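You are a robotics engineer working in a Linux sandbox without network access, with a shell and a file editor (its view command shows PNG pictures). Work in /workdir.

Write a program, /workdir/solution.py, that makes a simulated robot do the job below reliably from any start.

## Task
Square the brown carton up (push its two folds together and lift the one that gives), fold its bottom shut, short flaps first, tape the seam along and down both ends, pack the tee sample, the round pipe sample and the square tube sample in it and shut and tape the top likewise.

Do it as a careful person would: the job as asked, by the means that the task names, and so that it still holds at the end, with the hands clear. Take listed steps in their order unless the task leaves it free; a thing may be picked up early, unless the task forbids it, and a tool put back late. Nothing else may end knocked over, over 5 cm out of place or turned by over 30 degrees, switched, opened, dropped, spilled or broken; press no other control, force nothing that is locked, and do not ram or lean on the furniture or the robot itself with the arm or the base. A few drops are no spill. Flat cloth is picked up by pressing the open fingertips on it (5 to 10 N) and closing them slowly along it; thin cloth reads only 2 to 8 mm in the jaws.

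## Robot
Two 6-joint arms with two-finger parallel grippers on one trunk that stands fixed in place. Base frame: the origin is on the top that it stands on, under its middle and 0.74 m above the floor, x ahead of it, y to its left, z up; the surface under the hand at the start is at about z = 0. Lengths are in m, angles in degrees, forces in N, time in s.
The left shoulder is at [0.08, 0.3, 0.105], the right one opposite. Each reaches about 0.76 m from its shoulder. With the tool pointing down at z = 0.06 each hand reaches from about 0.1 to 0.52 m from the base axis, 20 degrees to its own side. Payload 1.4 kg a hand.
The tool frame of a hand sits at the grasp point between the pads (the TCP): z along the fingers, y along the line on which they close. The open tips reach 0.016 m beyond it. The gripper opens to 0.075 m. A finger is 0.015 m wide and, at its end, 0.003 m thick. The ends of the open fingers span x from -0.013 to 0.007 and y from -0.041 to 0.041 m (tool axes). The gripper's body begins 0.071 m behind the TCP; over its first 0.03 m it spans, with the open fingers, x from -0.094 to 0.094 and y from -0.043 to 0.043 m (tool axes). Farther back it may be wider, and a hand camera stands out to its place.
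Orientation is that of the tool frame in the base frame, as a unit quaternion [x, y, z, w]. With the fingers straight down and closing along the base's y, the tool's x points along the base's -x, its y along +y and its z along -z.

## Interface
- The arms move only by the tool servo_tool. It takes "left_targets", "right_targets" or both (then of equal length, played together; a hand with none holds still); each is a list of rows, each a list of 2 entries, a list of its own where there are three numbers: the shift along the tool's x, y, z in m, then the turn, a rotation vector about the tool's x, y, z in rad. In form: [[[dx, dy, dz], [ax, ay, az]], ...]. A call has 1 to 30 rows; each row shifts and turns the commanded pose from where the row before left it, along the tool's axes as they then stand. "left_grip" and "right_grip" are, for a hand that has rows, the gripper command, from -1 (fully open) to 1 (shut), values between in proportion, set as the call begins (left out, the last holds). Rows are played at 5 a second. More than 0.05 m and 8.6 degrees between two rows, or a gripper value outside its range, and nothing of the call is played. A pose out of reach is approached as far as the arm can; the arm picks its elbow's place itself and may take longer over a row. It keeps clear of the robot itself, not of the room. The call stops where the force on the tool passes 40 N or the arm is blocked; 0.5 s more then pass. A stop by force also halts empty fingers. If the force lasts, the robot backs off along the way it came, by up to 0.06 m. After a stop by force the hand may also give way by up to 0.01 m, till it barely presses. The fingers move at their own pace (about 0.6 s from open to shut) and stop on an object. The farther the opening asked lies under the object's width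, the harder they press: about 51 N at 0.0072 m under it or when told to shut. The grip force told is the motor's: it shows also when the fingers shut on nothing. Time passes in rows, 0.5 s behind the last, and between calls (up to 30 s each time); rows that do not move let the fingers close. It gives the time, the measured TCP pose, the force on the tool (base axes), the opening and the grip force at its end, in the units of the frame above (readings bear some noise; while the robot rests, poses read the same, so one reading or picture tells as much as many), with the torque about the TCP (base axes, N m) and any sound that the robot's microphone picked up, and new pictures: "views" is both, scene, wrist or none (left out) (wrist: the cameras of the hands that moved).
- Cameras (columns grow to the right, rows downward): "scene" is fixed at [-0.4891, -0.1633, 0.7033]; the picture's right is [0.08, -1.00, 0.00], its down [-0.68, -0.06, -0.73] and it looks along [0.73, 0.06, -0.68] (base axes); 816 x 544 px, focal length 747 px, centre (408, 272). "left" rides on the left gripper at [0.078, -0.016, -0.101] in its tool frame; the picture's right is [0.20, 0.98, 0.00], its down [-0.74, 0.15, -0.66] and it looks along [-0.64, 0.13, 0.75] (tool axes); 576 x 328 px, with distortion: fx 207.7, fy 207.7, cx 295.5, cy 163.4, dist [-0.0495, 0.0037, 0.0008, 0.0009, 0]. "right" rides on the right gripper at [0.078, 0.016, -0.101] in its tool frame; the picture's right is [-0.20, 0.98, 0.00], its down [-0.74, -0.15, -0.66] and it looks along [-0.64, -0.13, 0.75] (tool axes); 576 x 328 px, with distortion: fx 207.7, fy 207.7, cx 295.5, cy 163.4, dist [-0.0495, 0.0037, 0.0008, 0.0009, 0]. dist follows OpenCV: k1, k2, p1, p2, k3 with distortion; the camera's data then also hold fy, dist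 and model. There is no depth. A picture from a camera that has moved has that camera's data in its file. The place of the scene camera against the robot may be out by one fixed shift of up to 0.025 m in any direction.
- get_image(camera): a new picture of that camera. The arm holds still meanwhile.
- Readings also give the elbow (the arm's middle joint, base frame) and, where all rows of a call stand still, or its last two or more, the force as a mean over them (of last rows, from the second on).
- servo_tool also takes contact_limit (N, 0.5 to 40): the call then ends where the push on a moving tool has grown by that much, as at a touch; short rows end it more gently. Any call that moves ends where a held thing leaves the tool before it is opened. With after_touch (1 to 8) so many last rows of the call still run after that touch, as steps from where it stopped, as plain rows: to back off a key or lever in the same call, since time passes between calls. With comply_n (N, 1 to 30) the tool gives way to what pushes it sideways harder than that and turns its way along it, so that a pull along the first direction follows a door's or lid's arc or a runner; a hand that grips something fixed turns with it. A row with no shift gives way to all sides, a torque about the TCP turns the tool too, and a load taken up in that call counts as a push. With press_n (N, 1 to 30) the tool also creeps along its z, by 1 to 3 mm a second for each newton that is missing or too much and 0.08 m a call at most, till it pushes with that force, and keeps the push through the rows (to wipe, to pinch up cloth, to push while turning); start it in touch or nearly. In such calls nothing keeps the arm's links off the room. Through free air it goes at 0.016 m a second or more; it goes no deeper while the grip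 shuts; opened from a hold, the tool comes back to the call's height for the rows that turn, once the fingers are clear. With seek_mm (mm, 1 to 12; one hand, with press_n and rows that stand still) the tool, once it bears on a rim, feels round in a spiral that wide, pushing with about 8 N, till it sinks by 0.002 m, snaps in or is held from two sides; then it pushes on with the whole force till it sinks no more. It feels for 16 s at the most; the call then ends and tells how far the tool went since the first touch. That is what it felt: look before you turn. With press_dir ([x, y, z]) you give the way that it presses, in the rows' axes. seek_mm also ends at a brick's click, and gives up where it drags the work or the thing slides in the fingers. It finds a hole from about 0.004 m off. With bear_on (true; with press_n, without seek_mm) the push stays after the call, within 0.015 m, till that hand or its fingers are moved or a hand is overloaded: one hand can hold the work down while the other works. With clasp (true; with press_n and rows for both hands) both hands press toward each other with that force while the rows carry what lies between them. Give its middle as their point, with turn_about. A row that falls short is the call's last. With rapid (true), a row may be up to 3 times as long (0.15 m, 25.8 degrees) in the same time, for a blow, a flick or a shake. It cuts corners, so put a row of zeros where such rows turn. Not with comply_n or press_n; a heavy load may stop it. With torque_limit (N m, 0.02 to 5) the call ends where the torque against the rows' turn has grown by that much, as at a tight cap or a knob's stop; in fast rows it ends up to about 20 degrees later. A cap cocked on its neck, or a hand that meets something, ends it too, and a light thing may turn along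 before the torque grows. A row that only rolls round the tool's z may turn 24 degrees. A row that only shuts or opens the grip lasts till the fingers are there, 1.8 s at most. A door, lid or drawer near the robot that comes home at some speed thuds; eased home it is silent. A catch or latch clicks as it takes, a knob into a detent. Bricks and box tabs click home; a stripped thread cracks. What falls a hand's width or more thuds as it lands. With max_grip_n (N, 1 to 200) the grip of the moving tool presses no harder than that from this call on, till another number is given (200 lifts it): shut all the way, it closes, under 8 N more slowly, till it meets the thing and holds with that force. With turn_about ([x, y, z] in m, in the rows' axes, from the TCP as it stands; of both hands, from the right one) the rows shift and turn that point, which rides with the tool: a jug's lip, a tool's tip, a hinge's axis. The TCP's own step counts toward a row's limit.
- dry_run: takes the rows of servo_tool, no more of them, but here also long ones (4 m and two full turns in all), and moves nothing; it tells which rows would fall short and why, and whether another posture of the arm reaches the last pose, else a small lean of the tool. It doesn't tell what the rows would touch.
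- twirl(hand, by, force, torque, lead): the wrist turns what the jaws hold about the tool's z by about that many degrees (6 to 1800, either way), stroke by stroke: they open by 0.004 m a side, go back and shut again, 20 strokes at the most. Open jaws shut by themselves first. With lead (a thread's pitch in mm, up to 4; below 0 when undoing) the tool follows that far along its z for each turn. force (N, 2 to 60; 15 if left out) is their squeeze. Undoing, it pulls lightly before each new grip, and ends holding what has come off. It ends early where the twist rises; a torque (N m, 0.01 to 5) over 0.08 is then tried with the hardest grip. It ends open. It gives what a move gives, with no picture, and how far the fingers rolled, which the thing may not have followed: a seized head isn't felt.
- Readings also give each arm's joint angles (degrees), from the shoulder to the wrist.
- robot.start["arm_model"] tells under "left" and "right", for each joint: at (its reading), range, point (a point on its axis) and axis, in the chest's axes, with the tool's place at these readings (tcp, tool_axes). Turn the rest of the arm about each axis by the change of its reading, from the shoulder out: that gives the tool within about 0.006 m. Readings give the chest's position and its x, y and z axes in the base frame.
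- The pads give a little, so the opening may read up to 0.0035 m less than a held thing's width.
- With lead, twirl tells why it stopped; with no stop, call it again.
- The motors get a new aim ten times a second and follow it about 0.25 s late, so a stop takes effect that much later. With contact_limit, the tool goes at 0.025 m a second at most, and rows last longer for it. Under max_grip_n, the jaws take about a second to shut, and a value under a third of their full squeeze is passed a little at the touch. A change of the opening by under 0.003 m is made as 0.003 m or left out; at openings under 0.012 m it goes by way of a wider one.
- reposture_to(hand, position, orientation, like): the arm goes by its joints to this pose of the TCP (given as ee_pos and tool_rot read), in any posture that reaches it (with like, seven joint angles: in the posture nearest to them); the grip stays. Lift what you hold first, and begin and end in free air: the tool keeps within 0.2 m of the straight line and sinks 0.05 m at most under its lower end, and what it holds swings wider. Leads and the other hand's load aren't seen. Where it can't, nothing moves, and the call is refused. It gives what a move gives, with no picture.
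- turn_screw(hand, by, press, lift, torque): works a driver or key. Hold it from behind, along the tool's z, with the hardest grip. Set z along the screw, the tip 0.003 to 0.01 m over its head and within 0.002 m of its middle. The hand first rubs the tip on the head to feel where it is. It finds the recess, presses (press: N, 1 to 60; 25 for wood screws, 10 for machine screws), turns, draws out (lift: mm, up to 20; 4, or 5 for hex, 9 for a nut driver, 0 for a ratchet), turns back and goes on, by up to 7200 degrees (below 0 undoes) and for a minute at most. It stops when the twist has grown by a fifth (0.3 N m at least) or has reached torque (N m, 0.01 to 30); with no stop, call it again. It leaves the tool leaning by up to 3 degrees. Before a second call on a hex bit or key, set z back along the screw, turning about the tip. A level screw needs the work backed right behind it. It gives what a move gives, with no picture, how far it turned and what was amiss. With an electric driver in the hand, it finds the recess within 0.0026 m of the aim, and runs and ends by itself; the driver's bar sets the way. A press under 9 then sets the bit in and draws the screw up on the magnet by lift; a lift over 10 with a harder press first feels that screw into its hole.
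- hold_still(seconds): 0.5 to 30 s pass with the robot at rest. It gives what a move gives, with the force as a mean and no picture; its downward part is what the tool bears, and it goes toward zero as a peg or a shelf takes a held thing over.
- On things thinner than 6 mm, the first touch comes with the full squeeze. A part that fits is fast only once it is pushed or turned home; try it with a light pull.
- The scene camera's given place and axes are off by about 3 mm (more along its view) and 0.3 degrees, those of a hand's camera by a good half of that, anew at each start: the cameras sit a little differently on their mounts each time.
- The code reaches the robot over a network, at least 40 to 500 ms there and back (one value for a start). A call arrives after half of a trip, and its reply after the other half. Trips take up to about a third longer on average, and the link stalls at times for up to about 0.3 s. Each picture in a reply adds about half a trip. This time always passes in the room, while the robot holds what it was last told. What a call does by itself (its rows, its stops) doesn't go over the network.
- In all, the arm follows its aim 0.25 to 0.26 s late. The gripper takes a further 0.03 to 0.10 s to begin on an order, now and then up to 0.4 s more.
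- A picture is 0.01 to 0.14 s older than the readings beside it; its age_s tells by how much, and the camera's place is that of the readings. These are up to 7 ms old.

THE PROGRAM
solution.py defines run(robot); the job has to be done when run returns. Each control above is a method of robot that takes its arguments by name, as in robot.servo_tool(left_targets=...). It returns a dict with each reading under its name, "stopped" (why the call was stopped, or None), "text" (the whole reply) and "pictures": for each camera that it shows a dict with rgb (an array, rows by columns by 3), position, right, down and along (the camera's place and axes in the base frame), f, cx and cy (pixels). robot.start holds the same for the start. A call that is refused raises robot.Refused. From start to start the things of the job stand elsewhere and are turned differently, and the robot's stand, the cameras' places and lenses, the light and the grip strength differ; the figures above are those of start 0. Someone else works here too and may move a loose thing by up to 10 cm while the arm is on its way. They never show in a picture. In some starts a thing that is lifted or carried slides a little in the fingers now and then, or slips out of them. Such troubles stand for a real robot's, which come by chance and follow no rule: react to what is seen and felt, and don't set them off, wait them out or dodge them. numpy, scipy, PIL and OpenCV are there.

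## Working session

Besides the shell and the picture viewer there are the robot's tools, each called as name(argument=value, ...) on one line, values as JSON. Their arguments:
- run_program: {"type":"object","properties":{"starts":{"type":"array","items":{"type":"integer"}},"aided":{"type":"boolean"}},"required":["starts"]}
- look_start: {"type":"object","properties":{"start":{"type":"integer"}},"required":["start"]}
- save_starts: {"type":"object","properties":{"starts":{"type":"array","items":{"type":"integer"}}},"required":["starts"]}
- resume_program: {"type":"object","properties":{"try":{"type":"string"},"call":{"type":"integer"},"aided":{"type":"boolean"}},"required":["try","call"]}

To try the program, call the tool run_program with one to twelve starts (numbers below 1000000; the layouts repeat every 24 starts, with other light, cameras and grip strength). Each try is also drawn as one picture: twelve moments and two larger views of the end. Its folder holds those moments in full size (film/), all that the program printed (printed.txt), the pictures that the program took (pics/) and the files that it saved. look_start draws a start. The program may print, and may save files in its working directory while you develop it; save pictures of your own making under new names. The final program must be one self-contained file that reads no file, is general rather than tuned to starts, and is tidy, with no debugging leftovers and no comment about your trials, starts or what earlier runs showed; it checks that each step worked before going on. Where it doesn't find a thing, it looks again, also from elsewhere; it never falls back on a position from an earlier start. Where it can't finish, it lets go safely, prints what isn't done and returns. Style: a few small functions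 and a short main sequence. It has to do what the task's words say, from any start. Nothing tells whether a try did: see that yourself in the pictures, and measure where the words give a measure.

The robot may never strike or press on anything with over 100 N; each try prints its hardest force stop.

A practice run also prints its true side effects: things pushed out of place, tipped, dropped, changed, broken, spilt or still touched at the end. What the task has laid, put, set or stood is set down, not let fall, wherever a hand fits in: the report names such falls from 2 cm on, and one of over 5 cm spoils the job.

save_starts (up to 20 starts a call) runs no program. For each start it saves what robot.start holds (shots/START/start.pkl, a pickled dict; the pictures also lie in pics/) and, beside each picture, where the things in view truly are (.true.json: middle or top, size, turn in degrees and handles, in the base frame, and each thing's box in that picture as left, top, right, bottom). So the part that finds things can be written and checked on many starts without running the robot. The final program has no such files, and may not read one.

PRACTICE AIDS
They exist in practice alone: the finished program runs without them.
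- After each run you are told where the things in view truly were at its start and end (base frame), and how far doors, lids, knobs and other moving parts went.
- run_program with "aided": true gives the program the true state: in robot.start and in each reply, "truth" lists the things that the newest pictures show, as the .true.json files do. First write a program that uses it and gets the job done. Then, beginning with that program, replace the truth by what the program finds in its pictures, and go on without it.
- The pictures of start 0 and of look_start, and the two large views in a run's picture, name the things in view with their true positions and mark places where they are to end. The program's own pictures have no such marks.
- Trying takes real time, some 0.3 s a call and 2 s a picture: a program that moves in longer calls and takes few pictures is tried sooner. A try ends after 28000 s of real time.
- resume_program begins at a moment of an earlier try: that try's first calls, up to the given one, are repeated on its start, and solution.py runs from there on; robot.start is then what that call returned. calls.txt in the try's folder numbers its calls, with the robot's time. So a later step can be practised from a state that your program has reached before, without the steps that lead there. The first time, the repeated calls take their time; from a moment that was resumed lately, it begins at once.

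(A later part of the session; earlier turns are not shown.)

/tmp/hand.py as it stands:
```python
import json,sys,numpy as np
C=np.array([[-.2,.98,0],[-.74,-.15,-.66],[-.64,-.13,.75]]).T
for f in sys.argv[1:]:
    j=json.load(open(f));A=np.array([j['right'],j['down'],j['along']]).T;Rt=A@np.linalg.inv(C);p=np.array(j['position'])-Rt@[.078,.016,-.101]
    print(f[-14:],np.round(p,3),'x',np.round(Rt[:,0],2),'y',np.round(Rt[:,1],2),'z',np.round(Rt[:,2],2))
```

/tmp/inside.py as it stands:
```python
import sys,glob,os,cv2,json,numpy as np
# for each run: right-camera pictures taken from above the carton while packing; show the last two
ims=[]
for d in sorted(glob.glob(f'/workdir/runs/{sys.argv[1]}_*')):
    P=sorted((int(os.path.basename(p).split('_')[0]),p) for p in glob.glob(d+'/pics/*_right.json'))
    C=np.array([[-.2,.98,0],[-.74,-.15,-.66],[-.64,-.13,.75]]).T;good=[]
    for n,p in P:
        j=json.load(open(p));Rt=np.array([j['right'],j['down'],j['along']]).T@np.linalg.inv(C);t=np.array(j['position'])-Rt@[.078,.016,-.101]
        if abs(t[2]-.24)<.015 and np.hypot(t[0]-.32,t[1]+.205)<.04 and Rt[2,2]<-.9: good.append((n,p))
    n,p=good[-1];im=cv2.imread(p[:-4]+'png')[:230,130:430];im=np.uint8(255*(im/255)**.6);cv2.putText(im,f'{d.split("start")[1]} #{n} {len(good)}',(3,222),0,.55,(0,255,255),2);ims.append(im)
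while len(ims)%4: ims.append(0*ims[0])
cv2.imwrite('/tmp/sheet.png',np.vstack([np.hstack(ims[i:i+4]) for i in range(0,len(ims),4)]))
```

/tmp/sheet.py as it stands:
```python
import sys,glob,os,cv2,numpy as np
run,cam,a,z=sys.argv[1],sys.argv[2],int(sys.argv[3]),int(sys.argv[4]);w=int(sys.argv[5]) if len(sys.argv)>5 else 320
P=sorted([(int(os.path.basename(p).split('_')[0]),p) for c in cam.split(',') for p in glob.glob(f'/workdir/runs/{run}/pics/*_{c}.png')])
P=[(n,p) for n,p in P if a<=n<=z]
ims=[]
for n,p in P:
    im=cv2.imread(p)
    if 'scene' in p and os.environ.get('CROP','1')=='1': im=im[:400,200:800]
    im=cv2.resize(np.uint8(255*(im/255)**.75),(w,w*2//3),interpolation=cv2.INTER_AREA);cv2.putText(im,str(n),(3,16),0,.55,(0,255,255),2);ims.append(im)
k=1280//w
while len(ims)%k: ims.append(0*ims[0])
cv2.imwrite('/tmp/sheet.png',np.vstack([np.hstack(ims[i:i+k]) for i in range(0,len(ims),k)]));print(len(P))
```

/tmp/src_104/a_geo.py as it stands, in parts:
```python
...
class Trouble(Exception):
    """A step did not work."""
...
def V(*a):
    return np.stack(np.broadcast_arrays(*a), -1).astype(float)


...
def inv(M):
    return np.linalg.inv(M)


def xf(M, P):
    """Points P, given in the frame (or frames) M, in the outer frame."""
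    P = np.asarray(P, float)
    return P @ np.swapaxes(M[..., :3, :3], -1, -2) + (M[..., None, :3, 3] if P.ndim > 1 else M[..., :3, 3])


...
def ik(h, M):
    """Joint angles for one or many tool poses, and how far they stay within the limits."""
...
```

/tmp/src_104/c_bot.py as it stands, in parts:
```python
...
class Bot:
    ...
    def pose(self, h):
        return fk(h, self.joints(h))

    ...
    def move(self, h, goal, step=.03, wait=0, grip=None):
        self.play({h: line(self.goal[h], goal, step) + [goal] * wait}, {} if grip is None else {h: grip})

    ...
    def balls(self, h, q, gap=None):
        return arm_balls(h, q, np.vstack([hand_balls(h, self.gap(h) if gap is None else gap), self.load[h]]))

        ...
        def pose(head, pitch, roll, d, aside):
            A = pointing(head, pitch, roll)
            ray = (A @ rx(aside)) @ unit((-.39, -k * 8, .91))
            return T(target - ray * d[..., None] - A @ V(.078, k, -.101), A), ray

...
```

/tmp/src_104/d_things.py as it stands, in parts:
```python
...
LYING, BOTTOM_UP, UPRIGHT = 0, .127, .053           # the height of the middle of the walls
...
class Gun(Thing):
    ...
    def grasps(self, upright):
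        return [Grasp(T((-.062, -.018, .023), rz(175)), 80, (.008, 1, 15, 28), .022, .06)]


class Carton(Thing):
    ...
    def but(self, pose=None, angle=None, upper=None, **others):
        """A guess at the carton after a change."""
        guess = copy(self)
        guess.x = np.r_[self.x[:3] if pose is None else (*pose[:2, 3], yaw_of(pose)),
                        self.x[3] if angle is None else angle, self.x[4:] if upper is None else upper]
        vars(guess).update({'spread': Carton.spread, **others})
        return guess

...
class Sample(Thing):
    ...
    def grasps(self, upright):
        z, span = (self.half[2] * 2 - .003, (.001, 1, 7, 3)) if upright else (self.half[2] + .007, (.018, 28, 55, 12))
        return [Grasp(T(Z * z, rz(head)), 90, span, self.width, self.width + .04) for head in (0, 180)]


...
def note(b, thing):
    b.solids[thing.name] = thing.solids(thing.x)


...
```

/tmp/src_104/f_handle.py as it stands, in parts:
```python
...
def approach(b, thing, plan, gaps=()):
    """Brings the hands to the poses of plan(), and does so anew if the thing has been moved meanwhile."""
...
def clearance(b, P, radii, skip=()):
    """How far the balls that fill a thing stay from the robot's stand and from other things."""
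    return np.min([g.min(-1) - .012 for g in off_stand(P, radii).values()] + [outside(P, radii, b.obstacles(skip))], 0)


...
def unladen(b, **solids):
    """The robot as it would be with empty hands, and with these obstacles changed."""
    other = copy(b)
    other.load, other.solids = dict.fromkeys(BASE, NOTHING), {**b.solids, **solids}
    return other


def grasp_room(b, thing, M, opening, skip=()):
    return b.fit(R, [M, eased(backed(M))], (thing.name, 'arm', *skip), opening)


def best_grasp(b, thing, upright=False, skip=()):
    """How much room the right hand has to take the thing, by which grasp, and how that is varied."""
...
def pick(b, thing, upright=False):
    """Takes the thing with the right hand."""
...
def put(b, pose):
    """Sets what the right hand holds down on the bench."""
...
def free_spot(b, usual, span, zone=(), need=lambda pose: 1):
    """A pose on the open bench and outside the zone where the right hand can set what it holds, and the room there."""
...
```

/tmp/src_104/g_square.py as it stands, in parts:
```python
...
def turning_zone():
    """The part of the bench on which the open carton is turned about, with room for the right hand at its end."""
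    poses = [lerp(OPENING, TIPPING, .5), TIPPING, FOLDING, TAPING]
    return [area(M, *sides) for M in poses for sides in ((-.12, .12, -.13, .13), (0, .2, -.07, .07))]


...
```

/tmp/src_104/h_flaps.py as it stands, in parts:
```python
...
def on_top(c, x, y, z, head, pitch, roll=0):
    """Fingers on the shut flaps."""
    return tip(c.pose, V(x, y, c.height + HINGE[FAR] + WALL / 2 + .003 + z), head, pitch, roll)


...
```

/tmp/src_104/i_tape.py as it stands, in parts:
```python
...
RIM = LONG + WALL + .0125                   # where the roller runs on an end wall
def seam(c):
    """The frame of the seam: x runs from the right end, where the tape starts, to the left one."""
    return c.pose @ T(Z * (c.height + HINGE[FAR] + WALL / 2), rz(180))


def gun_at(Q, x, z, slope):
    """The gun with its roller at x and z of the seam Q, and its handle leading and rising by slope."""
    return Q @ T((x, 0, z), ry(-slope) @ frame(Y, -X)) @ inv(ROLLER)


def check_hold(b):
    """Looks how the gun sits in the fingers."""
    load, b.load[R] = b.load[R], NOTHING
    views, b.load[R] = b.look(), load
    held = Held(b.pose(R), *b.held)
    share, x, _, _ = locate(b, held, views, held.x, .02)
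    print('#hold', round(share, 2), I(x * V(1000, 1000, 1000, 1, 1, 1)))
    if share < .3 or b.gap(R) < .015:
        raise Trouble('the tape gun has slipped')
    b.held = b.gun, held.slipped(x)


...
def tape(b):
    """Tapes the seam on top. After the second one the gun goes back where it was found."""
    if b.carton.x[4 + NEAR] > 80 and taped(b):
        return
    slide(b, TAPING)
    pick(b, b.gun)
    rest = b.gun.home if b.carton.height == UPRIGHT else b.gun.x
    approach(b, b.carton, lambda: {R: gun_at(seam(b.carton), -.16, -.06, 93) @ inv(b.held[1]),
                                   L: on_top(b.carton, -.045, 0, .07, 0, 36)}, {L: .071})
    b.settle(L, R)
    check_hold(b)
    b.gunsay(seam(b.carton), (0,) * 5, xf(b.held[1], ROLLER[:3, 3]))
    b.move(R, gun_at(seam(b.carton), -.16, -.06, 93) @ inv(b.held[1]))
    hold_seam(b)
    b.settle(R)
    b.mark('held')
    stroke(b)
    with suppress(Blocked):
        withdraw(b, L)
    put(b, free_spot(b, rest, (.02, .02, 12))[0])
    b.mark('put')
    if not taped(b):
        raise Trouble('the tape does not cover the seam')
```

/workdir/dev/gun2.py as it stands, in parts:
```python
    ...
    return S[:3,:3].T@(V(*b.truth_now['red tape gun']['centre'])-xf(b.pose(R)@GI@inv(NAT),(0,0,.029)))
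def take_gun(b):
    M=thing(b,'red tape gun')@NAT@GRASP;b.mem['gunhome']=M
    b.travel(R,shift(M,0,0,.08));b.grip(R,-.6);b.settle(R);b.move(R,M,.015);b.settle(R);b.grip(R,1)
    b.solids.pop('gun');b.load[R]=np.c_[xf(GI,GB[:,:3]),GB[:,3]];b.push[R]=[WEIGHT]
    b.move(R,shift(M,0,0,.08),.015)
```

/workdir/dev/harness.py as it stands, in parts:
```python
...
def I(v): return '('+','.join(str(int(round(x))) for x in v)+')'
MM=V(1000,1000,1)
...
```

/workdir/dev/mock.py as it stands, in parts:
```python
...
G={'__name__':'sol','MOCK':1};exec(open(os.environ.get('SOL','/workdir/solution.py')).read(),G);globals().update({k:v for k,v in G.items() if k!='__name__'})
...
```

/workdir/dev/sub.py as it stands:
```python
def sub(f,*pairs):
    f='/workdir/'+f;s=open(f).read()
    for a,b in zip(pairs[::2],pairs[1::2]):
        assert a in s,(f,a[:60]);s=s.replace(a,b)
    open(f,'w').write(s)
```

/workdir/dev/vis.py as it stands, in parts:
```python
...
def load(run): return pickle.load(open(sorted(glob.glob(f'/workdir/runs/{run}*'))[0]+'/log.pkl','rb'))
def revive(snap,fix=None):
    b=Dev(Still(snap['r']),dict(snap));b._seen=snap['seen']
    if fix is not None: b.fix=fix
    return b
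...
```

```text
truly, parts that move: brown carton right bottom flap turns from 90 (shut) to 0 (open) degrees: -0 at the start, -0 to 156.1 on the way, 89.7 at the end; brown carton back bottom flap turns from 90 (shut) to 0 (open) degrees: 0 at the start, -1.1 to 90.6 on the way, 90 at the end; brown carton left top flap turns from 90 (shut) to 0 (open) degrees: 0 at the start, 0 to 155.5 on the way, 94.9 at the end; brown carton front top flap turns from 90 (shut) to 0 (open) degrees: 0 at the start, -1.7 to 90.5 on the way, 90.4 at the end; brown carton back top flap turns from 90 (shut) to 0 (open) degrees: 0 at the start, -1.8 to 90.5 on the way, 90.2 at the end; brown carton back wall turns from 90 (shut) to 0 (open) degrees: 178 at the start, 45 to 178 on the way, 92.4 at the end; brown carton left wall turns from 90 (shut) to 0 (open) degrees: 2 at the start, 2 to 135 on the way, 87.6 at the end; brown carton front bottom flap turns from 90 (shut) to 0 (open) degrees: 0 at the start, -0.2 to 90.7 on the way, 90 at the end
The carton is packed and taped.

start 254: the program ran to its end; ended at 2430 s after 1458 calls; force stops 0; side effects: none; picture: runs/104_start254/film.png
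truly, at the start (base frame, m): brown carton middle [0.102, -0.175, 0.002], turned -43.0 degrees; tee sample middle [0.768, -0.279, 0.018], turned 177.0 degrees; brown carton inside top [0.071, -0.207, 0.079], turned -43.0 degrees; round pipe sample middle [0.668, -0.213, 0.019], turned -50.0 degrees; square tube sample middle [0.721, -0.408, 0.015], turned 76.0 degrees; brown carton back top flap middle [0.272, -0.214, 0.011], turned to 0.0 degrees (shut 90.0, open 0.0); red tape gun middle [0.471, -0.48, 0.029], turned 50.0 degrees; brown carton back wall middle [0.211, -0.278, 0.011], turned to 178.0 degrees (shut 90.0, open 0.0); leaflet middle [0.44, -0.04, 0.133], turned -61.0 degrees; brown carton back bottom flap middle [0.15, -0.343, 0.011], turned to 0.0 degrees (shut 90.0, open 0.0); brown carton front top flap middle [0.163, -0.111, 0.002], turned to 0.0 degrees (shut 90.0, open 0.0); brown carton left top flap middle [0.135, -0.089, 0.008], turned to 0.0 degrees (shut 90.0, open 0.0); brown carton left wall middle [0.077, -0.151, 0.008], turned to 2.0 degrees (shut 90.0, open 0.0); brown carton front bottom flap middle [0.041, -0.24, 0.002], turned to 0.0 degrees (shut 90.0, open 0.0); brown carton left bottom flap middle [0.018, -0.213, 0.008], turned to 0.0 degrees (shut 90.0, open 0.0)
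truly, at the end (base frame, m): brown carton middle [0.382, -0.161, 0.052], turned -54.0 degrees; brown carton back top flap middle [0.292, -0.234, 0.103], turned to 90.2 degrees (shut 90.0, open 0.0); brown carton back wall middle [0.262, -0.256, 0.052], turned to 92.5 degrees (shut 90.0, open 0.0); brown carton left top flap middle [0.28, -0.148, 0.098], turned to 91.6 degrees (shut 90.0, open 0.0); brown carton left wall middle [0.256, -0.118, 0.052], turned to 87.5 degrees (shut 90.0, open 0.0); brown carton front top flap middle [0.351, -0.183, 0.103], turned to 90.3 degrees (shut 90.0, open 0.0); leaflet middle [0.447, -0.03, 0.133], turned -56.0 degrees; red tape gun middle [0.482, -0.48, 0.029], turned 48.0 degrees
truly, parts that move: brown carton back top flap turns from 90 (shut) to 0 (open) degrees: 0 at the start, -1.2 to 90.5 on the way, 90.2 at the end; brown carton back wall turns from 90 (shut) to 0 (open) degrees: 178 at the start, 45 to 178 on the way, 92.5 at the end; brown carton back bottom flap turns from 90 (shut) to 0 (open) degrees: 0 at the start, -1.3 to 90.6 on the way, 90 at the end; brown carton front top flap turns from 90 (shut) to 0 (open) degrees: 0 at the start, -1.7 to 90.4 on the way, 90.3 at the end; brown carton left top flap turns from 90 (shut) to 0 (open) degrees: 0 at the start, 0 to 150.2 on the way, 91.6 at the end; brown carton left wall turns from 90 (shut) to 0 (open) degrees: 2 at the start, 2 to 135 on the way, 87.5 at the end; brown carton front bottom flap turns from 90 (shut) to 0 (open) degrees: 0 at the start, -1.2 to 90.4 on the way, 90 at the end; brown carton left bottom flap turns from 90 (shut) to 0 (open) degrees: 0 at the start, 0 to 153.4 on the way, 89.7 at the end
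The carton is packed and taped.

start 255: the program ran to its end; ended at 2160 s after 1421 calls; force stops 0; side effects: none; picture: runs/104_start255/film.png
truly, at the start (base frame, m): brown carton middle [0.169, -0.181, 0.002], turned -45.0 degrees; tee sample middle [0.76, -0.236, 0.018], turned 112.0 degrees; brown carton inside top [0.137, -0.212, 0.079], turned -45.0 degrees; round pipe sample middle [0.609, -0.534, 0.019], turned 117.0 degrees; square tube sample middle [0.749, -0.355, 0.015], turned -9.0 degrees; brown carton back top flap middle [0.338, -0.224, 0.011], turned to 0.0 degrees (shut 90.0, open 0.0); brown carton back wall middle [0.275, -0.287, 0.011], turned to 178.0 degrees (shut 90.0, open 0.0); red tape gun middle [0.471, -0.48, 0.029], turned 50.0 degrees; brown carton back bottom flap middle [0.212, -0.35, 0.011], turned to 0.0 degrees (shut 90.0, open 0.0); leaflet middle [0.512, -0.06, 0.133], turned -39.0 degrees; brown carton front top flap middle [0.232, -0.118, 0.002], turned to 0.0 degrees (shut 90.0, open 0.0); brown carton left top flap middle [0.205, -0.096, 0.008], turned to 0.0 degrees (shut 90.0, open 0.0); brown carton left wall middle [0.144, -0.156, 0.008], turned to 2.0 degrees (shut 90.0, open 0.0); brown carton front bottom flap middle [0.106, -0.243, 0.002], turned to 0.0 degrees (shut 90.0, open 0.0); brown carton left bottom flap middle [0.084, -0.216, 0.008], turned to 0.0 degrees (shut 90.0, open 0.0)
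truly, at the end (base frame, m): brown carton middle [0.38, -0.161, 0.052], turned -53.0 degrees; brown carton back top flap middle [0.291, -0.235, 0.103], turned to 90.0 degrees (shut 90.0, open 0.0); brown carton right top flap middle [0.363, -0.269, 0.095], turned to 96.0 degrees (shut 90.0, open 0.0); brown carton back wall middle [0.26, -0.258, 0.052], turned to 92.5 degrees (shut 90.0, open 0.0); brown carton left top flap middle [0.277, -0.149, 0.098], turned to 92.1 degrees (shut 90.0, open 0.0); brown carton left wall middle [0.253, -0.12, 0.052], turned to 87.5 degrees (shut 90.0, open 0.0); brown carton front top flap middle [0.349, -0.184, 0.103], turned to 90.4 degrees (shut 90.0, open 0.0); red tape gun middle [0.474, -0.48, 0.029], turned 49.0 degrees
truly, parts that move: brown carton back top flap turns from 90 (shut) to 0 (open) degrees: 0 at the start, -2.1 to 90.5 on the way, 90 at the end; brown carton back wall turns from 90 (shut) to 0 (open) degrees: 178 at the start, 45 to 178 on the way, 92.5 at the end; brown carton back bottom flap turns from 90 (shut) to 0 (open) degrees: 0 at the start, -1.7 to 90.6 on the way, 90 at the end; brown carton front top flap turns from 90 (shut) to 0 (open) degrees: 0 at the start, -1.7 to 90.4 on the way, 90.4 at the end; brown carton left top flap turns from 90 (shut) to 0 (open) degrees: 0 at the start, 0 to 151.7 on the way, 92.1 at the end; brown carton left wall turns from 90 (shut) to 0 (open) degrees: 2 at the start, 2 to 135 on the way, 87.5 at the end; brown carton front bottom flap turns from 90 (shut) to 0 (open) degrees: 0 at the start, -1.5 to 90.6 on the way, 90 at the end; brown carton left bottom flap turns from 90 (shut) to 0 (open) degrees: 0 at the start, 0 to 155.9 on the way, 89.7 at the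 end
The carton is packed and taped.

start 257: the program ran to its end; ended at 2008 s after 1329 calls; force stops 0; side effects: none; picture: runs/104_start257/film.png
truly, at the start (base frame, m): tee sample middle [0.764, -0.163, 0.018], turned 61.0 degrees; brown carton inside top [0.161, -0.176, 0.079], turned -69.0 degrees; round pipe sample middle [0.401, -0.194, 0.019], turned 144.0 degrees; square tube sample middle [0.627, -0.312, 0.015], turned 58.0 degrees; brown carton right top flap middle [0.349, -0.301, 0.004], turned to -0.0 degrees (shut 90.0, open 0.0); brown carton back top flap middle [0.34, -0.267, 0.011], turned to 0.0 degrees (shut 90.0, open 0.0); brown carton right wall middle [0.27, -0.332, 0.004], turned to 2.0 degrees (shut 90.0, open 0.0); brown carton back wall middle [0.257, -0.299, 0.011], turned to 178.0 degrees (shut 90.0, open 0.0); red tape gun middle [0.471, -0.48, 0.029], turned 50.0 degrees; brown carton front top flap middle [0.285, -0.127, 0.002], turned to 0.0 degrees (shut 90.0, open 0.0); brown carton right bottom flap middle [0.191, -0.363, 0.004], turned to -0.0 degrees (shut 90.0, open 0.0); brown carton back bottom flap middle [0.174, -0.332, 0.011], turned to 0.0 degrees (shut 90.0, open 0.0); brown carton left top flap middle [0.269, -0.096, 0.008], turned to 0.0 degrees (shut 90.0, open 0.0); leaflet middle [0.476, 0.082, 0.133], turned -50.0 degrees; brown carton left wall middle [0.189, -0.127, 0.008], turned to 2.0 degrees (shut 90.0, open 0.0); brown carton front bottom flap middle [0.12, -0.192, 0.002], turned to 0.0 degrees (shut 90.0, open 0.0)
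truly, at the end (base frame, m): brown carton middle [0.382, -0.158, 0.052], turned -54.0 degrees; brown carton back top flap middle [0.292, -0.231, 0.103], turned to 90.2 degrees (shut 90.0, open 0.0); brown carton right top flap middle [0.364, -0.267, 0.095], turned to 96.1 degrees (shut 90.0, open 0.0); brown carton back wall middle [0.261, -0.254, 0.052], turned to 92.5 degrees (shut 90.0, open 0.0); brown carton right wall middle [0.387, -0.296, 0.052], turned to 87.5 degrees (shut 90.0, open 0.0); brown carton left top flap middle [0.279, -0.145, 0.097], turned to 93.5 degrees (shut 90.0, open 0.0); brown carton left wall middle [0.256, -0.116, 0.052], turned to 87.5 degrees (shut 90.0, open 0.0); brown carton front top flap middle [0.351, -0.181, 0.103], turned to 90.4 degrees (shut 90.0, open 0.0); red tape gun middle [0.468, -0.48, 0.029], turned 50.0 degrees; leaflet middle [0.474, 0.086, 0.133], turned -50.0 degrees
truly, parts that move: brown carton right top flap turns from 90 (shut) to 0 (open) degrees: -0 at the start, -0 to 158.4 on the way, 96.1 at the end; brown carton back top flap turns from 90 (shut) to 0 (open) degrees: 0 at the start, -0.4 to 90.5 on the way, 90.2 at the end; brown carton right wall turns from 90 (shut) to 0 (open) degrees: 2 at the start, 2 to 135 on the way, 87.5 at the end; brown carton back wall turns from 90 (shut) to 0 (open) degrees: 178 at the start, 45 to 178 on the way, 92.5 at the end; brown carton front top flap turns from 90 (shut) to 0 (open) degrees: 0 at the start, -1.7 to 90.4 on the way, 90.4 at the end; brown carton right bottom flap turns from 90 (shut) to 0 (open) degrees: -0 at the start, -0 to 156.6 on the way, 89.7 at the end; brown carton back bottom flap turns from 90 (shut) to 0 (open) degrees: 0 at the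 start, -1.7 to 90.5 on the way, 90 at the end; brown carton left top flap turns from 90 (shut) to 0 (open) degrees: 0 at the start, 0 to 154.3 on the way, 93.5 at the end
The carton is packed and taped.

start 258: the program ran to its end; ended at 1951 s after 1410 calls; force stops 0; side effects: none; picture: runs/104_start258/film.png
truly, at the start (base frame, m): brown carton middle [0.103, -0.145, 0.002], turned -45.0 degrees; tee sample middle [0.685, -0.22, 0.018], turned -121.0 degrees; brown carton inside top [0.071, -0.176, 0.079], turned -45.0 degrees; round pipe sample middle [0.556, -0.192, 0.019], turned -145.0 degrees; square tube sample middle [0.817, -0.386, 0.015], turned 170.0 degrees; red tape gun middle [0.401, -0.41, 0.029], turned 50.0 degrees; brown carton back top flap middle [0.271, -0.188, 0.011], turned to 0.0 degrees (shut 90.0, open 0.0); brown carton back wall middle [0.209, -0.251, 0.011], turned to 178.0 degrees (shut 90.0, open 0.0); brown carton back bottom flap middle [0.146, -0.314, 0.011], turned to 0.0 degrees (shut 90.0, open 0.0); leaflet middle [0.404, 0.043, 0.133], turned -45.0 degrees; brown carton front top flap middle [0.165, -0.082, 0.002], turned to 0.0 degrees (shut 90.0, open 0.0); brown carton left top flap middle [0.138, -0.06, 0.008], turned to 0.0 degrees (shut 90.0, open 0.0); brown carton left wall middle [0.078, -0.12, 0.008], turned to 2.0 degrees (shut 90.0, open 0.0); brown carton front bottom flap middle [0.04, -0.208, 0.002], turned to 0.0 degrees (shut 90.0, open 0.0); brown carton left bottom flap middle [0.018, -0.18, 0.008], turned to 0.0 degrees (shut 90.0, open 0.0)
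truly, at the end (base frame, m): brown carton middle [0.383, -0.161, 0.052], turned -53.0 degrees; brown carton back top flap middle [0.294, -0.235, 0.103], turned to 90.2 degrees (shut 90.0, open 0.0); brown carton back wall middle [0.264, -0.258, 0.052], turned to 92.5 degrees (shut 90.0, open 0.0); brown carton left top flap middle [0.28, -0.149, 0.097], turned to 92.5 degrees (shut 90.0, open 0.0); red tape gun middle [0.409, -0.423, 0.029], turned 43.0 degrees; brown carton left wall middle [0.256, -0.12, 0.052], turned to 87.5 degrees (shut 90.0, open 0.0); leaflet middle [0.404, 0.043, 0.133], turned -45.0 degrees; brown carton front top flap middle [0.352, -0.183, 0.103], turned to 90.4 degrees (shut 90.0, open 0.0)
truly, parts that move: brown carton back top flap turns from 90 (shut) to 0 (open) degrees: 0 at the start, -1.1 to 90.5 on the way, 90.2 at the end; brown carton back wall turns from 90 (shut) to 0 (open) degrees: 178 at the start, 45 to 178 on the way, 92.5 at the end; brown carton back bottom flap turns from 90 (shut) to 0 (open) degrees: 0 at the start, -2.2 to 90.6 on the way, 90 at the end; brown carton front top flap turns from 90 (shut) to 0 (open) degrees: 0 at the start, -1.7 to 90.4 on the way, 90.4 at the end; brown carton left top flap turns from 90 (shut) to 0 (open) degrees: 0 at the start, 0 to 152.1 on the way, 92.5 at the end; brown carton left wall turns from 90 (shut) to 0 (open) degrees: 2 at the start, 2 to 135 on the way, 87.5 at the end; brown carton front bottom flap turns from 90 (shut) to 0 (open) degrees: 0 at the start, -1.4 to 90.5 on the way, 90 at the end; brown carton left bottom flap turns from 90 (shut) to 0 (open) degrees: 0 at the start, 0 to 154.1 on the way, 89.7 at the end
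The carton is packed and taped.

start 259: the program ran to its end; ended at 2032 s after 1443 calls; force stops 0; side effects: none; picture: runs/104_start259/film.png
truly, at the start (base frame, m): brown carton middle [0.099, -0.16, 0.002], turned -46.0 degrees; tee sample middle [0.66, -0.415, 0.018], turned 50.0 degrees; brown carton inside top [0.067, -0.191, 0.079], turned -46.0 degrees; round pipe sample middle [0.717, -0.244, 0.019], turned 30.0 degrees; square tube sample middle [0.59, -0.347, 0.015], turned -71.0 degrees; red tape gun middle [0.401, -0.48, 0.029], turned 50.0 degrees; leaflet middle [0.356, -0.046, 0.133], turned -47.0 degrees; brown carton right bottom flap middle [0.168, -0.351, 0.004], turned to -0.0 degrees (shut 90.0, open 0.0); brown carton back bottom flap middle [0.14, -0.329, 0.011], turned to 0.0 degrees (shut 90.0, open 0.0); brown carton right wall middle [0.229, -0.292, 0.004], turned to 2.0 degrees (shut 90.0, open 0.0); brown carton left top flap middle [0.135, -0.075, 0.008], turned to 0.0 degrees (shut 90.0, open 0.0); brown carton back wall middle [0.204, -0.267, 0.011], turned to 178.0 degrees (shut 90.0, open 0.0); brown carton front top flap middle [0.163, -0.098, 0.002], turned to 0.0 degrees (shut 90.0, open 0.0); brown carton right top flap middle [0.289, -0.233, 0.004], turned to -0.0 degrees (shut 90.0, open 0.0); brown carton back top flap middle [0.267, -0.205, 0.011], turned to 0.0 degrees (shut 90.0, open 0.0); brown carton front bottom flap middle [0.036, -0.222, 0.002], turned to 0.0 degrees (shut 90.0, open 0.0)
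truly, at the end (base frame, m): brown carton middle [0.322, -0.24, 0.052], turned -79.0 degrees; brown carton back top flap middle [0.21, -0.268, 0.103], turned to 90.0 degrees (shut 90.0, open 0.0); brown carton front top flap middle [0.285, -0.248, 0.103], turned to 90.3 degrees (shut 90.0, open 0.0); brown carton back wall middle [0.172, -0.275, 0.052], turned to 92.5 degrees (shut 90.0, open 0.0); leaflet middle [0.363, -0.041, 0.133], turned -44.0 degrees; red tape gun middle [0.4, -0.484, 0.029], turned 48.0 degrees; brown carton left top flap middle [0.235, -0.185, 0.097], turned to 92.5 degrees (shut 90.0, open 0.0); brown carton left wall middle [0.226, -0.148, 0.052], turned to 87.5 degrees (shut 90.0, open 0.0)
truly, parts that move: brown carton right bottom flap turns from 90 (shut) to 0 (open) degrees: -0 at the start, -0 to 156.7 on the way, 89.7 at the end; brown carton back bottom flap turns from 90 (shut) to 0 (open) degrees: 0 at the start, -1.7 to 90.5 on the way, 90 at the end; brown carton right wall turns from 90 (shut) to 0 (open) degrees: 2 at the start, 2 to 135 on the way, 87.5 at the end; brown carton left top flap turns from 90 (shut) to 0 (open) degrees: 0 at the start, 0 to 152.6 on the way, 92.5 at the end; brown carton back wall turns from 90 (shut) to 0 (open) degrees: 178 at the start, 45 to 178 on the way, 92.5 at the end; brown carton front top flap turns from 90 (shut) to 0 (open) degrees: 0 at the start, -1.8 to 90.4 on the way, 90.3 at the end; brown carton right top flap turns from 90 (shut) to 0 (open) degrees: -0 at the start, -0 to 160.3 on the way, 97.3 at the end; brown carton back top flap turns from 90 (shut) to 0 (open) degrees: 0 at the start, -1.7 to 90.5 on the way, 90 at the end
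The carton is packed and taped.
```

```bash
cd /workdir; tail -150 runs/104_start251/calls.txt | awk '{printf "%s:%d%s ",$1,$2,substr($4,1,1)}'; echo; ls runs/104_start251/pics/*_scene.png | sed 's/.*\///; s/_scene.png//' | sort -n | tail -20 | tr '\n' ' '; python3 - <<'E'
import pickle
ly=pickle.load(open('/workdir/dev/layouts.pkl','rb'))
for k in (1,10,11,15): print(k,ly[k]['leaflet'],ly[k]['tape gun'])
E
N=$(ls runs/104_start251/pics/*_scene.png | sed 's/.*\///; s/_scene.png//' | sort -n | tail -16 | head -1); CROP=0 python3 /tmp/sheet.py 104_start251 scene $N 9999
```

```text
1182:1684s 1183:1687s 1184:1687g 1185:1687g 1186:1687g 1187:1692s 1188:1699s 1189:1699g 1190:1699g 1191:1699g 1192:1700s 1193:1701s 1194:1702s 1195:1703s 1196:1704s 1197:1705s 1198:1706s 1199:1708s 1200:1709s 1201:1717s 1202:1722s 1203:1723r 1204:1724r 1205:1725s 1206:1727s 1207:1728s 1208:1731s 1209:1731g 1210:1731g 1211:1731g 1212:1735s 1213:1735g 1214:1735g 1215:1735g 1216:1736g 1217:1736g 1218:1736g 1219:1741s 1220:1744s 1221:1744g 1222:1745g 1223:1745g 1224:1746s 1225:1747s 1226:1748s 1227:1749s 1228:1750s 1229:1751s 1230:1752s 1231:1753s 1232:1754s 1233:1756s 1234:1757s 1235:1759s 1236:1761s 1237:1762s 1238:1764s 1239:1766s 1240:1768s 1241:1768s 1242:1769s 1243:1770s 1244:1771s 1245:1772s 1246:1773s 1247:1774s 1248:1776s 1249:1777s 1250:1781s 1251:1781g 1252:1781g 1253:1781g 1254:1782g 1255:1782g 1256:1782g 1257:1787s 1258:1791s 1259:1791g 1260:1791g 1261:1791g 1262:1793s 1263:1793g 1264:1793g 1265:1793g 1266:1795s 1267:1795s 1268:1796s 1269:1797s 1270:1798s 1271:1799s 1272:1800s 1273:1801s 1274:1803s 1275:1804s 1276:1806s 1277:1807s 1278:1809s 1279:1810s 1280:1813s 1281:1814s 1282:1815s 1283:1815s 1284:1816s 1285:1817s 1286:1818s 1287:1819s 1288:1820s 1289:1821s 1290:1822s 1291:1824s 1292:1825s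 1293:1829s 1294:1829g 1295:1829g 1296:1829g 1297:1830g 1298:1830g 1299:1830g 1300:1834s 1301:1838s 1302:1838g 1303:1838g 1304:1838g 1305:1839s 1306:1840s 1307:1841s 1308:1842s 1309:1843s 1310:1844s 1311:1845s 1312:1846s 1313:1848s 1314:1849s 1315:1851s 1316:1852s 1317:1854s 1318:1855s 1319:1857s 1320:1858s 1321:1859s 1322:1860s 1323:1861s 1324:1862s 1325:1863s 1326:1864s 1327:1865s 1328:1866s 1329:1867s 1330:1869s 1331:1873s 
1090 1108 1113 1132 1139 1171 1177 1224 1229 1249 1253 1256 1261 1291 1294 1299 1303 1334 1337 1342 1 [ 4.99e-01 -4.20e-02 -5.40e+01] [ 0.471 -0.551 50.   ]
10 [  0.473  -0.237 -94.   ] [ 0.144 -0.523  5.   ]
11 [  0.479  -0.259 -97.   ] [ 0.144 -0.523  5.   ]
15 [  0.512  -0.06  -39.   ] [ 0.471 -0.48  50.   ]
16
```

View /tmp/sheet.png

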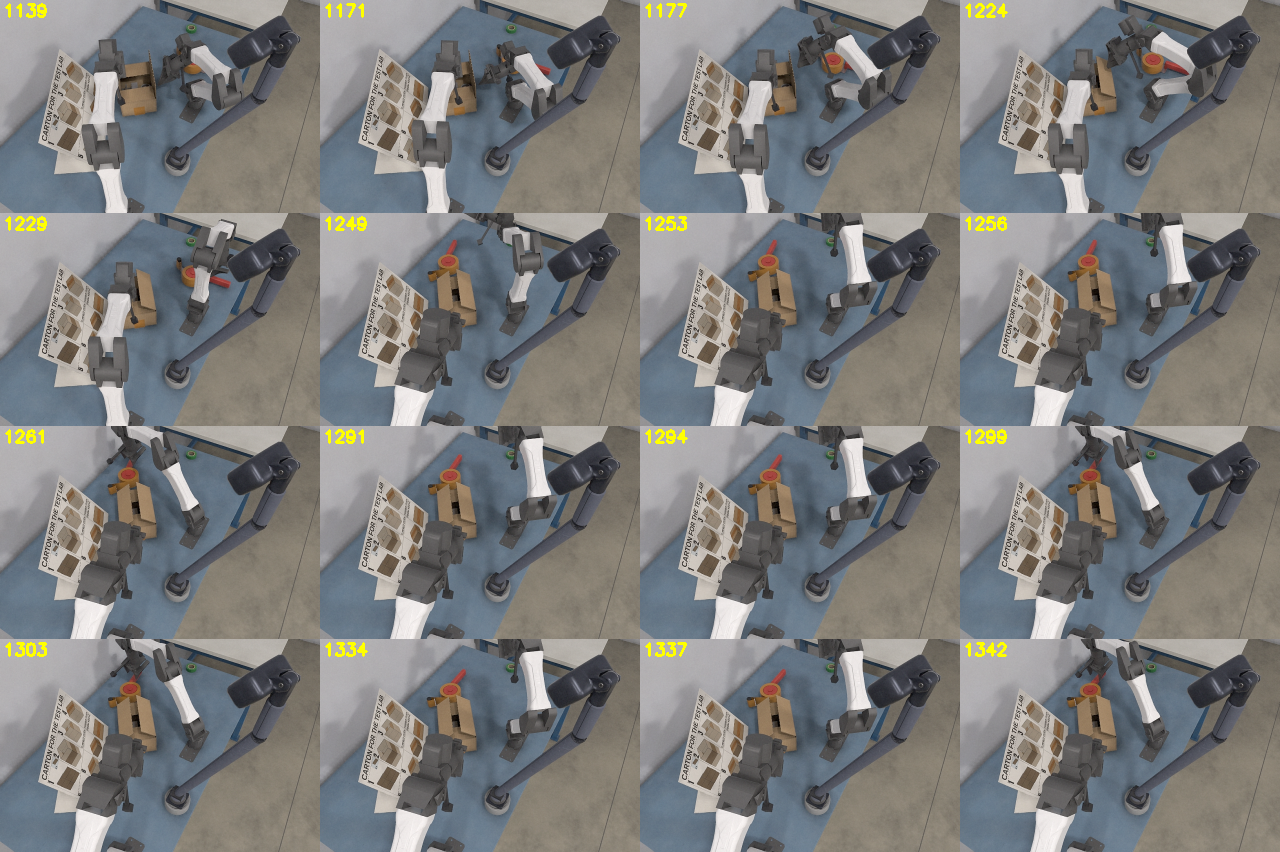

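```bash
cd /workdir; sed -n 1,18p src/i_tape.py; cat > /tmp/g.py <<'E'
exec(open('/workdir/dev/vis.py').read())
lg=load('099_start59');s=lg['marks']['s10'];b=revive(s)
print(b.carton.x, b.gun.x, b.gun.home, b.leaflet.x)
g=b.gun.grasps(False)[0]
way=[(-.16,-.06,93),(-RIM,-.06,93),(-RIM,0,90),(-.06,0,72),(.085,0,56),(RIM,-.06,38),(RIM,-.06,72)]
for c in (b.carton,b.carton.but(height=BOTTOM_UP)):
  for pitch in range(60,101,5):
    print(c.height,pitch,[[round(float(ik(R,gun_at(seam(c),*w)@g.pose(al,0,pitch,0))[1])) for w in way] for al in(-.008,0,.008)])
b.gun.x=V(.489,-.45,86);note(b,b.gun)
r,g,x=best_grasp(b,b.gun);print(r,x)
for run in sorted(glob.glob('/workdir/runs/09[89]_*')):
    print(run[-7:],[l.strip()[15:] for l in open(run+'/printed.txt') if l.startswith('#grasp tape')][-2:],end=' ')
E
./mk.sh dev/j0.py; python3 /tmp/g.py
```

```text
# ---------------------------------------------------------------- taping

ROLLER = T((.141, -.05, .029), rz(-5))      # on the gun
RIM = LONG + WALL + .0125                   # where the roller runs on an end wall


def seam(c):
    """The frame of the seam: x runs from the right end, where the tape starts, to the left one."""
    return c.pose @ T(Z * (c.height + HINGE[FAR] + WALL / 2), rz(180))


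def gun_at(Q, x, z, slope):
    """The gun with its roller at x and z of the seam Q, and its handle leading and rising by slope."""
    return Q @ T((x, 0, z), ry(-slope) @ frame(Y, -X)) @ inv(ROLLER)


[  0.3185  -0.2026 -52.9637  79.5111  98.6528  52.889   95.56    52.9111] [ 0.1452 -0.5103  4.8499] [ 0.1449 -0.515   4.6772] [  0.4457   0.0606 -57.1775]
0.053 60 [[-38, -38, -21, -2, 7, -19, -3], [-36, -36, -19, 2, 8, -16, -2], [-34, -33, -16, 6, 10, -14, 0]]
0.053 65 [[-29, -28, -10, 13, 10, -10, 0], [-27, -25, -8, 15, 12, -8, 2], [-25, -23, -5, 16, 13, -6, 3]]
0.053 70 [[-18, -15, 3, 17, 14, -2, 4], [-16, -13, 5, 18, 15, 0, 5], [-13, -10, 8, 20, 17, 2, 7]]
0.053 75 [[-4, 0, 18, 21, 18, 6, 8], [-1, 2, 20, 23, 19, 8, 10], [1, 5, 23, 25, 21, 9, 12]]
0.053 80 [[14, 18, 24, 26, 22, 14, 13], [16, 20, 24, 28, 24, 16, 14], [18, 22, 24, 30, 25, 17, 16]]
0.053 85 [[20, 22, 23, 32, 27, 18, 18], [20, 22, 23, 33, 29, 20, 19], [20, 22, 23, 35, 30, 21, 21]]
0.053 90 [[20, 22, 23, 37, 32, 22, 23], [20, 22, 23, 36, 34, 24, 25], [20, 22, 23, 35, 36, 23, 27]]
0.053 95 [[21, 23, 25, 37, 37, 21, 29], [21, 23, 25, 36, 37, 20, 30], [21, 23, 25, 36, 36, 20, 32]]
0.053 100 [[23, 25, 27, 38, 35, 18, 34], [23, 25, 27, 37, 34, 17, 36], [23, 25, 27, 37, 33, 16, 38]]
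0.127 60 [[-19, -16, 0, 22, 23, 11, 12], [-17, -14, 2, 25, 25, 13, 14], [-15, -11, 4, 28, 26, 15, 15]]
0.127 65 [[-9, -5, 10, 29, 27, 14, 16], [-7, -3, 12, 31, 28, 16, 17], [-5, -1, 14, 32, 30, 18, 19]]
0.127 70 [[2, 7, 23, 33, 31, 18, 20], [4, 9, 25, 35, 32, 19, 22], [6, 11, 26, 37, 34, 21, 24]]
0.127 75 [[16, 21, 26, 38, 35, 21, 25], [18, 23, 26, 38, 37, 23, 26], [20, 25, 26, 37, 38, 25, 28]]
0.127 80 [[21, 24, 24, 37, 38, 25, 30], [21, 24, 24, 37, 40, 27, 32], [21, 24, 24, 36, 41, 29, 33]]
0.127 85 [[20, 22, 23, 37, 41, 29, 35], [20, 22, 23, 36, 42, 29, 37], [20, 22, 23, 35, 43, 28, 38]]
0.127 90 [[20, 22, 23, 37, 41, 25, 39], [20, 22, 23, 36, 40, 24, 39], [20, 22, 23, 35, 39, 23, 40]]
0.127 95 [[21, 23, 25, 37, 38, 21, 41], [21, 23, 25, 36, 37, 20, 42], [21, 23, 25, 36, 36, 20, 43]]
0.127 100 [[23, 25, 27, 38, 35, 18, 44], [23, 25, 27, 37, 34, 17, 43], [23, 25, 27, 37, 33, 16, 43]]
0.00618689824372274 [ 0.0001  0.0021 78.9232  1.4282]
start26 [' (0,0,81,-6) 0.006', ' (0,0,81,-3) 0.006'] start27 [' (0,0,80,-2) 0.007', ' (0,0,81,-2) 0.006'] start29 [' (0,0,80,0) 0.012', ' (0,0,80,0) 0.012'] start31 [' (0,0,80,0) 0.012', ' (0,0,80,0) 0.012'] start32 [' (0,0,80,0) 0.012', ' (0,0,80,0) 0.012'] start36 [' (0,0,80,0) 0.011', ' (0,0,80,0) 0.012'] start40 [' (0,0,81,8) 0.006', ' (0,0,82,8) 0.006'] start41 [' (0,0,80,0) 0.012', ' (0,0,80,0) 0.012'] start43 [' (0,0,80,0) 0.01', ' (0,0,80,0) 0.012'] start44 [' (0,0,80,0) 0.012', ' (3,0,95,-28) 0.005'] start47 [' (0,0,80,0) 0.012', ' (0,0,83,-24) 0.006'] start70 [' (0,0,80,0) 0.012', ' (0,0,80,0) 0.012'] start30 [' (0,0,80,0) 0.012', ' (0,0,80,0) 0.012'] start39 [' (0,0,80,0) 0.012', ' (0,0,80,0) 0.012'] start42 [' (0,0,80,0) 0.012', ' (0,0,80,0) 0.012'] start48 [' (0,0,80,0) 0.012', ' (0,0,80,0) 0.012'] start49 [' (0,0,80,0) 0.01',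 ' (0,0,80,0) 0.01'] start57 [' (0,0,80,0) 0.012', ' (0,0,80,0) 0.012'] start58 [' (0,0,80,0) 0.012', ' (0,0,80,0) 0.012'] start59 [' (0,0,80,0) 0.012', ' (0,0,80,0) 0.012'] start61 [' (0,0,80,0) 0.012', ' (0,0,80,0) 0.012'] start62 [' (0,0,80,0) 0.012', ' (0,0,80,0) 0.009'] start67 [' (0,0,80,0) 0.012', ' (0,0,80,0) 0.009'] start71 [' (0,0,80,0) 0.012', ' (0,0,80,0) 0.012'] 
```

```bash
cd /workdir; python3 /tmp/hand.py runs/104_start251/pics/{1228,1260,1298,1302,1341}_right.json; python3 - <<'E'
exec(open('dev/sub.py').read())
sub('src/i_tape.py',"""def check_hold(b):
""","""def poised(b):
    \"\"\"The right hand's pose with the gun before the right end of the carton.\"\"\"
    return gun_at(seam(b.carton), -.16, -.06, 93) @ inv(b.held[1])


def take_gun(b):
    \"\"\"Takes the gun with a hold that is fit for taping. From an awkward place it is first moved to a better one.\"\"\"
    grasp, = b.gun.grasps(True)
    for _ in range(3):
        pick(b, b.gun)
        if ik(R, poised(b))[1] > 5:
            return
        put(b, free_spot(b, b.gun.x, (.3, .3, 90), turning_zone(),
                         lambda pose: grasp_room(unladen(b), b.gun, pose @ grasp.pose(*grasp.usual), .06) - .004)[0])
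    raise Trouble('the tape gun cannot be taken for taping')


def check_hold(b):
""","""    pick(b, b.gun)
    rest =""","""    take_gun(b)
    rest =""","""    approach(b, b.carton, lambda: {R: gun_at(seam(b.carton), -.16, -.06, 93) @ inv(b.held[1]),
                                   L: on_top(b.carton, -.045, 0, .07, 0, 36)}, {L: .071})
""","""    approach(b, b.carton, lambda: {R: poised(b), L: on_top(b.carton, -.045, 0, .07, 0, 36)}, {L: .071})
""","""    b.move(R, gun_at(seam(b.carton), -.16, -.06, 93) @ inv(b.held[1]))
""","""    b.move(R, poised(b))
""")
E
./mk.sh dev/j0.py; cat > /tmp/g2.py <<'E'
exec(open('/workdir/dev/vis.py').read())
for run in sorted(glob.glob('/workdir/runs/09[89]_*')):
    lg=pickle.load(open(run+'/log.pkl','rb'));s=lg['marks']['held'];b=revive(s);g=b.gun.grasps(True)[0]
    m=[round(float(ik(R,gun_at(seam(b.carton),-.16,-.06,93)@g.pose(0,0,p,0))[1])) for p in(78,80)]
    print(run[-2:],m,end=' ')
E
python3 /tmp/g2.py; cat >> dev/mock_more.py <<'E'
if os.environ.get('GUN'):
    S=list(G['STEPS'])
    def tape3(b):
        x0=b.gun.x.copy();rng=np.random.default_rng(K);n=0
        for i in range(400):
            b.gun.x=V(.47,-.42,86)+rng.uniform(-1,1,3)*(.08,.1,70);G['note'](b,b.gun)
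            if clearance(b,xf(b.gun.pose,b.gun.balls[:,:3]),b.gun.balls[:,3],[b.gun.name])<0: continue
            r,g,x=best_grasp(b,b.gun)
            if r>-.005 and x[2]<76:
                print('INJ gun',I(b.gun.x*MM),round(float(r),3),I(x));G['take_gun'](b);print('INJ took at',I(b.gun.x*MM),round(float(ik(R,poised(b))[1])))
                G['approach'](b,b.carton,lambda:{R:poised(b)});G['put'](b,G['free_spot'](b,b.gun.home,(.02,.02,12))[0]);n+=1
                if n==3: break
    S[-2]=('tape2',tape3);G['STEPS']=tuple(S)
E
GUN=1 FUZZ=1 timeout 200 dev/mm.sh 251 5 "START|TROUBLE|ENOUGH|Not done|Error|File|packed|INJ"
```

```text
228_right.json [ 0.094 -0.528  0.082] x [ 0.98 -0.04 -0.2 ] y [-0.05 -1.   -0.06] z [-0.21  0.07 -0.98]
260_right.json [ 0.549 -0.493  0.074] x [ 0.26  0.88 -0.41] y [ 0.96 -0.2   0.18] z [ 0.07 -0.44 -0.89]
298_right.json [ 0.53  -0.491  0.072] x [ 0.08  0.93 -0.36] y [ 0.99 -0.05  0.1 ] z [ 0.08 -0.37 -0.93]
302_right.json [ 0.53  -0.495  0.071] x [ 0.24  0.9  -0.36] y [ 0.97 -0.2   0.15] z [ 0.06 -0.39 -0.92]
341_right.json [ 0.509 -0.491  0.071] x [ 0.14  0.95 -0.28] y [ 0.99 -0.11  0.11] z [ 0.07 -0.3  -0.95]
26 [7, 14] 27 [10, 17] 29 [6, 14] 31 [6, 14] 32 [10, 17] 36 [6, 14] 40 [10, 17] 41 [7, 15] 43 [8, 16] 44 [5, 13] 47 [5, 13] 70 [8, 16] 30 [3, 11] 39 [8, 15] 42 [10, 17] 48 [8, 15] 49 [8, 16] 57 [9, 16] 58 [9, 17] 59 [9, 16] 61 [10, 18] 62 [10, 17] 67 [7, 14] 71 [6, 14] 
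START 251 55s: INJ gun (488,-519,154) 0.006 (0,0,70,2); INJ took at (429,-553,170) 15; INJ gun (519,-510,135) 0.005 (0,0,65,28); INJ took at (410,-569,163) 15; INJ gun (506,-486,88) 0.006 (0,0,73,14); INJ took at (468,-489,87) 15; The carton is packed and taped.;
START 5 52s: INJ gun (525,-442,85) 0.006 (0,0,74,13); INJ took at (500,-439,80) 15; INJ gun (498,-508,94) 0.006 (0,0,71,14); INJ took at (462,-500,93) 15; INJ gun (503,-520,86) 0.006 (0,0,68,18); INJ took at (469,-499,85) 15; The carton is packed and taped.;
```

```bash
cd /workdir; python3 /tmp/inside.py 104; cp /tmp/sheet.png /tmp/sheetB.png; python3 /tmp/ends.py 104 218 241 246 248 250 253 254 255 257 258 259; python3 -c "
import cv2;im=cv2.imread('/tmp/sheet.png');cv2.imwrite('/tmp/sheetA.png',im[:936]);cv2.imwrite('/tmp/sheet.png',im[936:])"; for d in runs/104_*; do echo -n "${d##*start}:$(grep -c reposture $d/calls.txt) "; done
```

```text
218:2 241:2 246:0 248:2 250:0 251:3 253:2 254:2 255:0 257:0 258:10 259:0 
```

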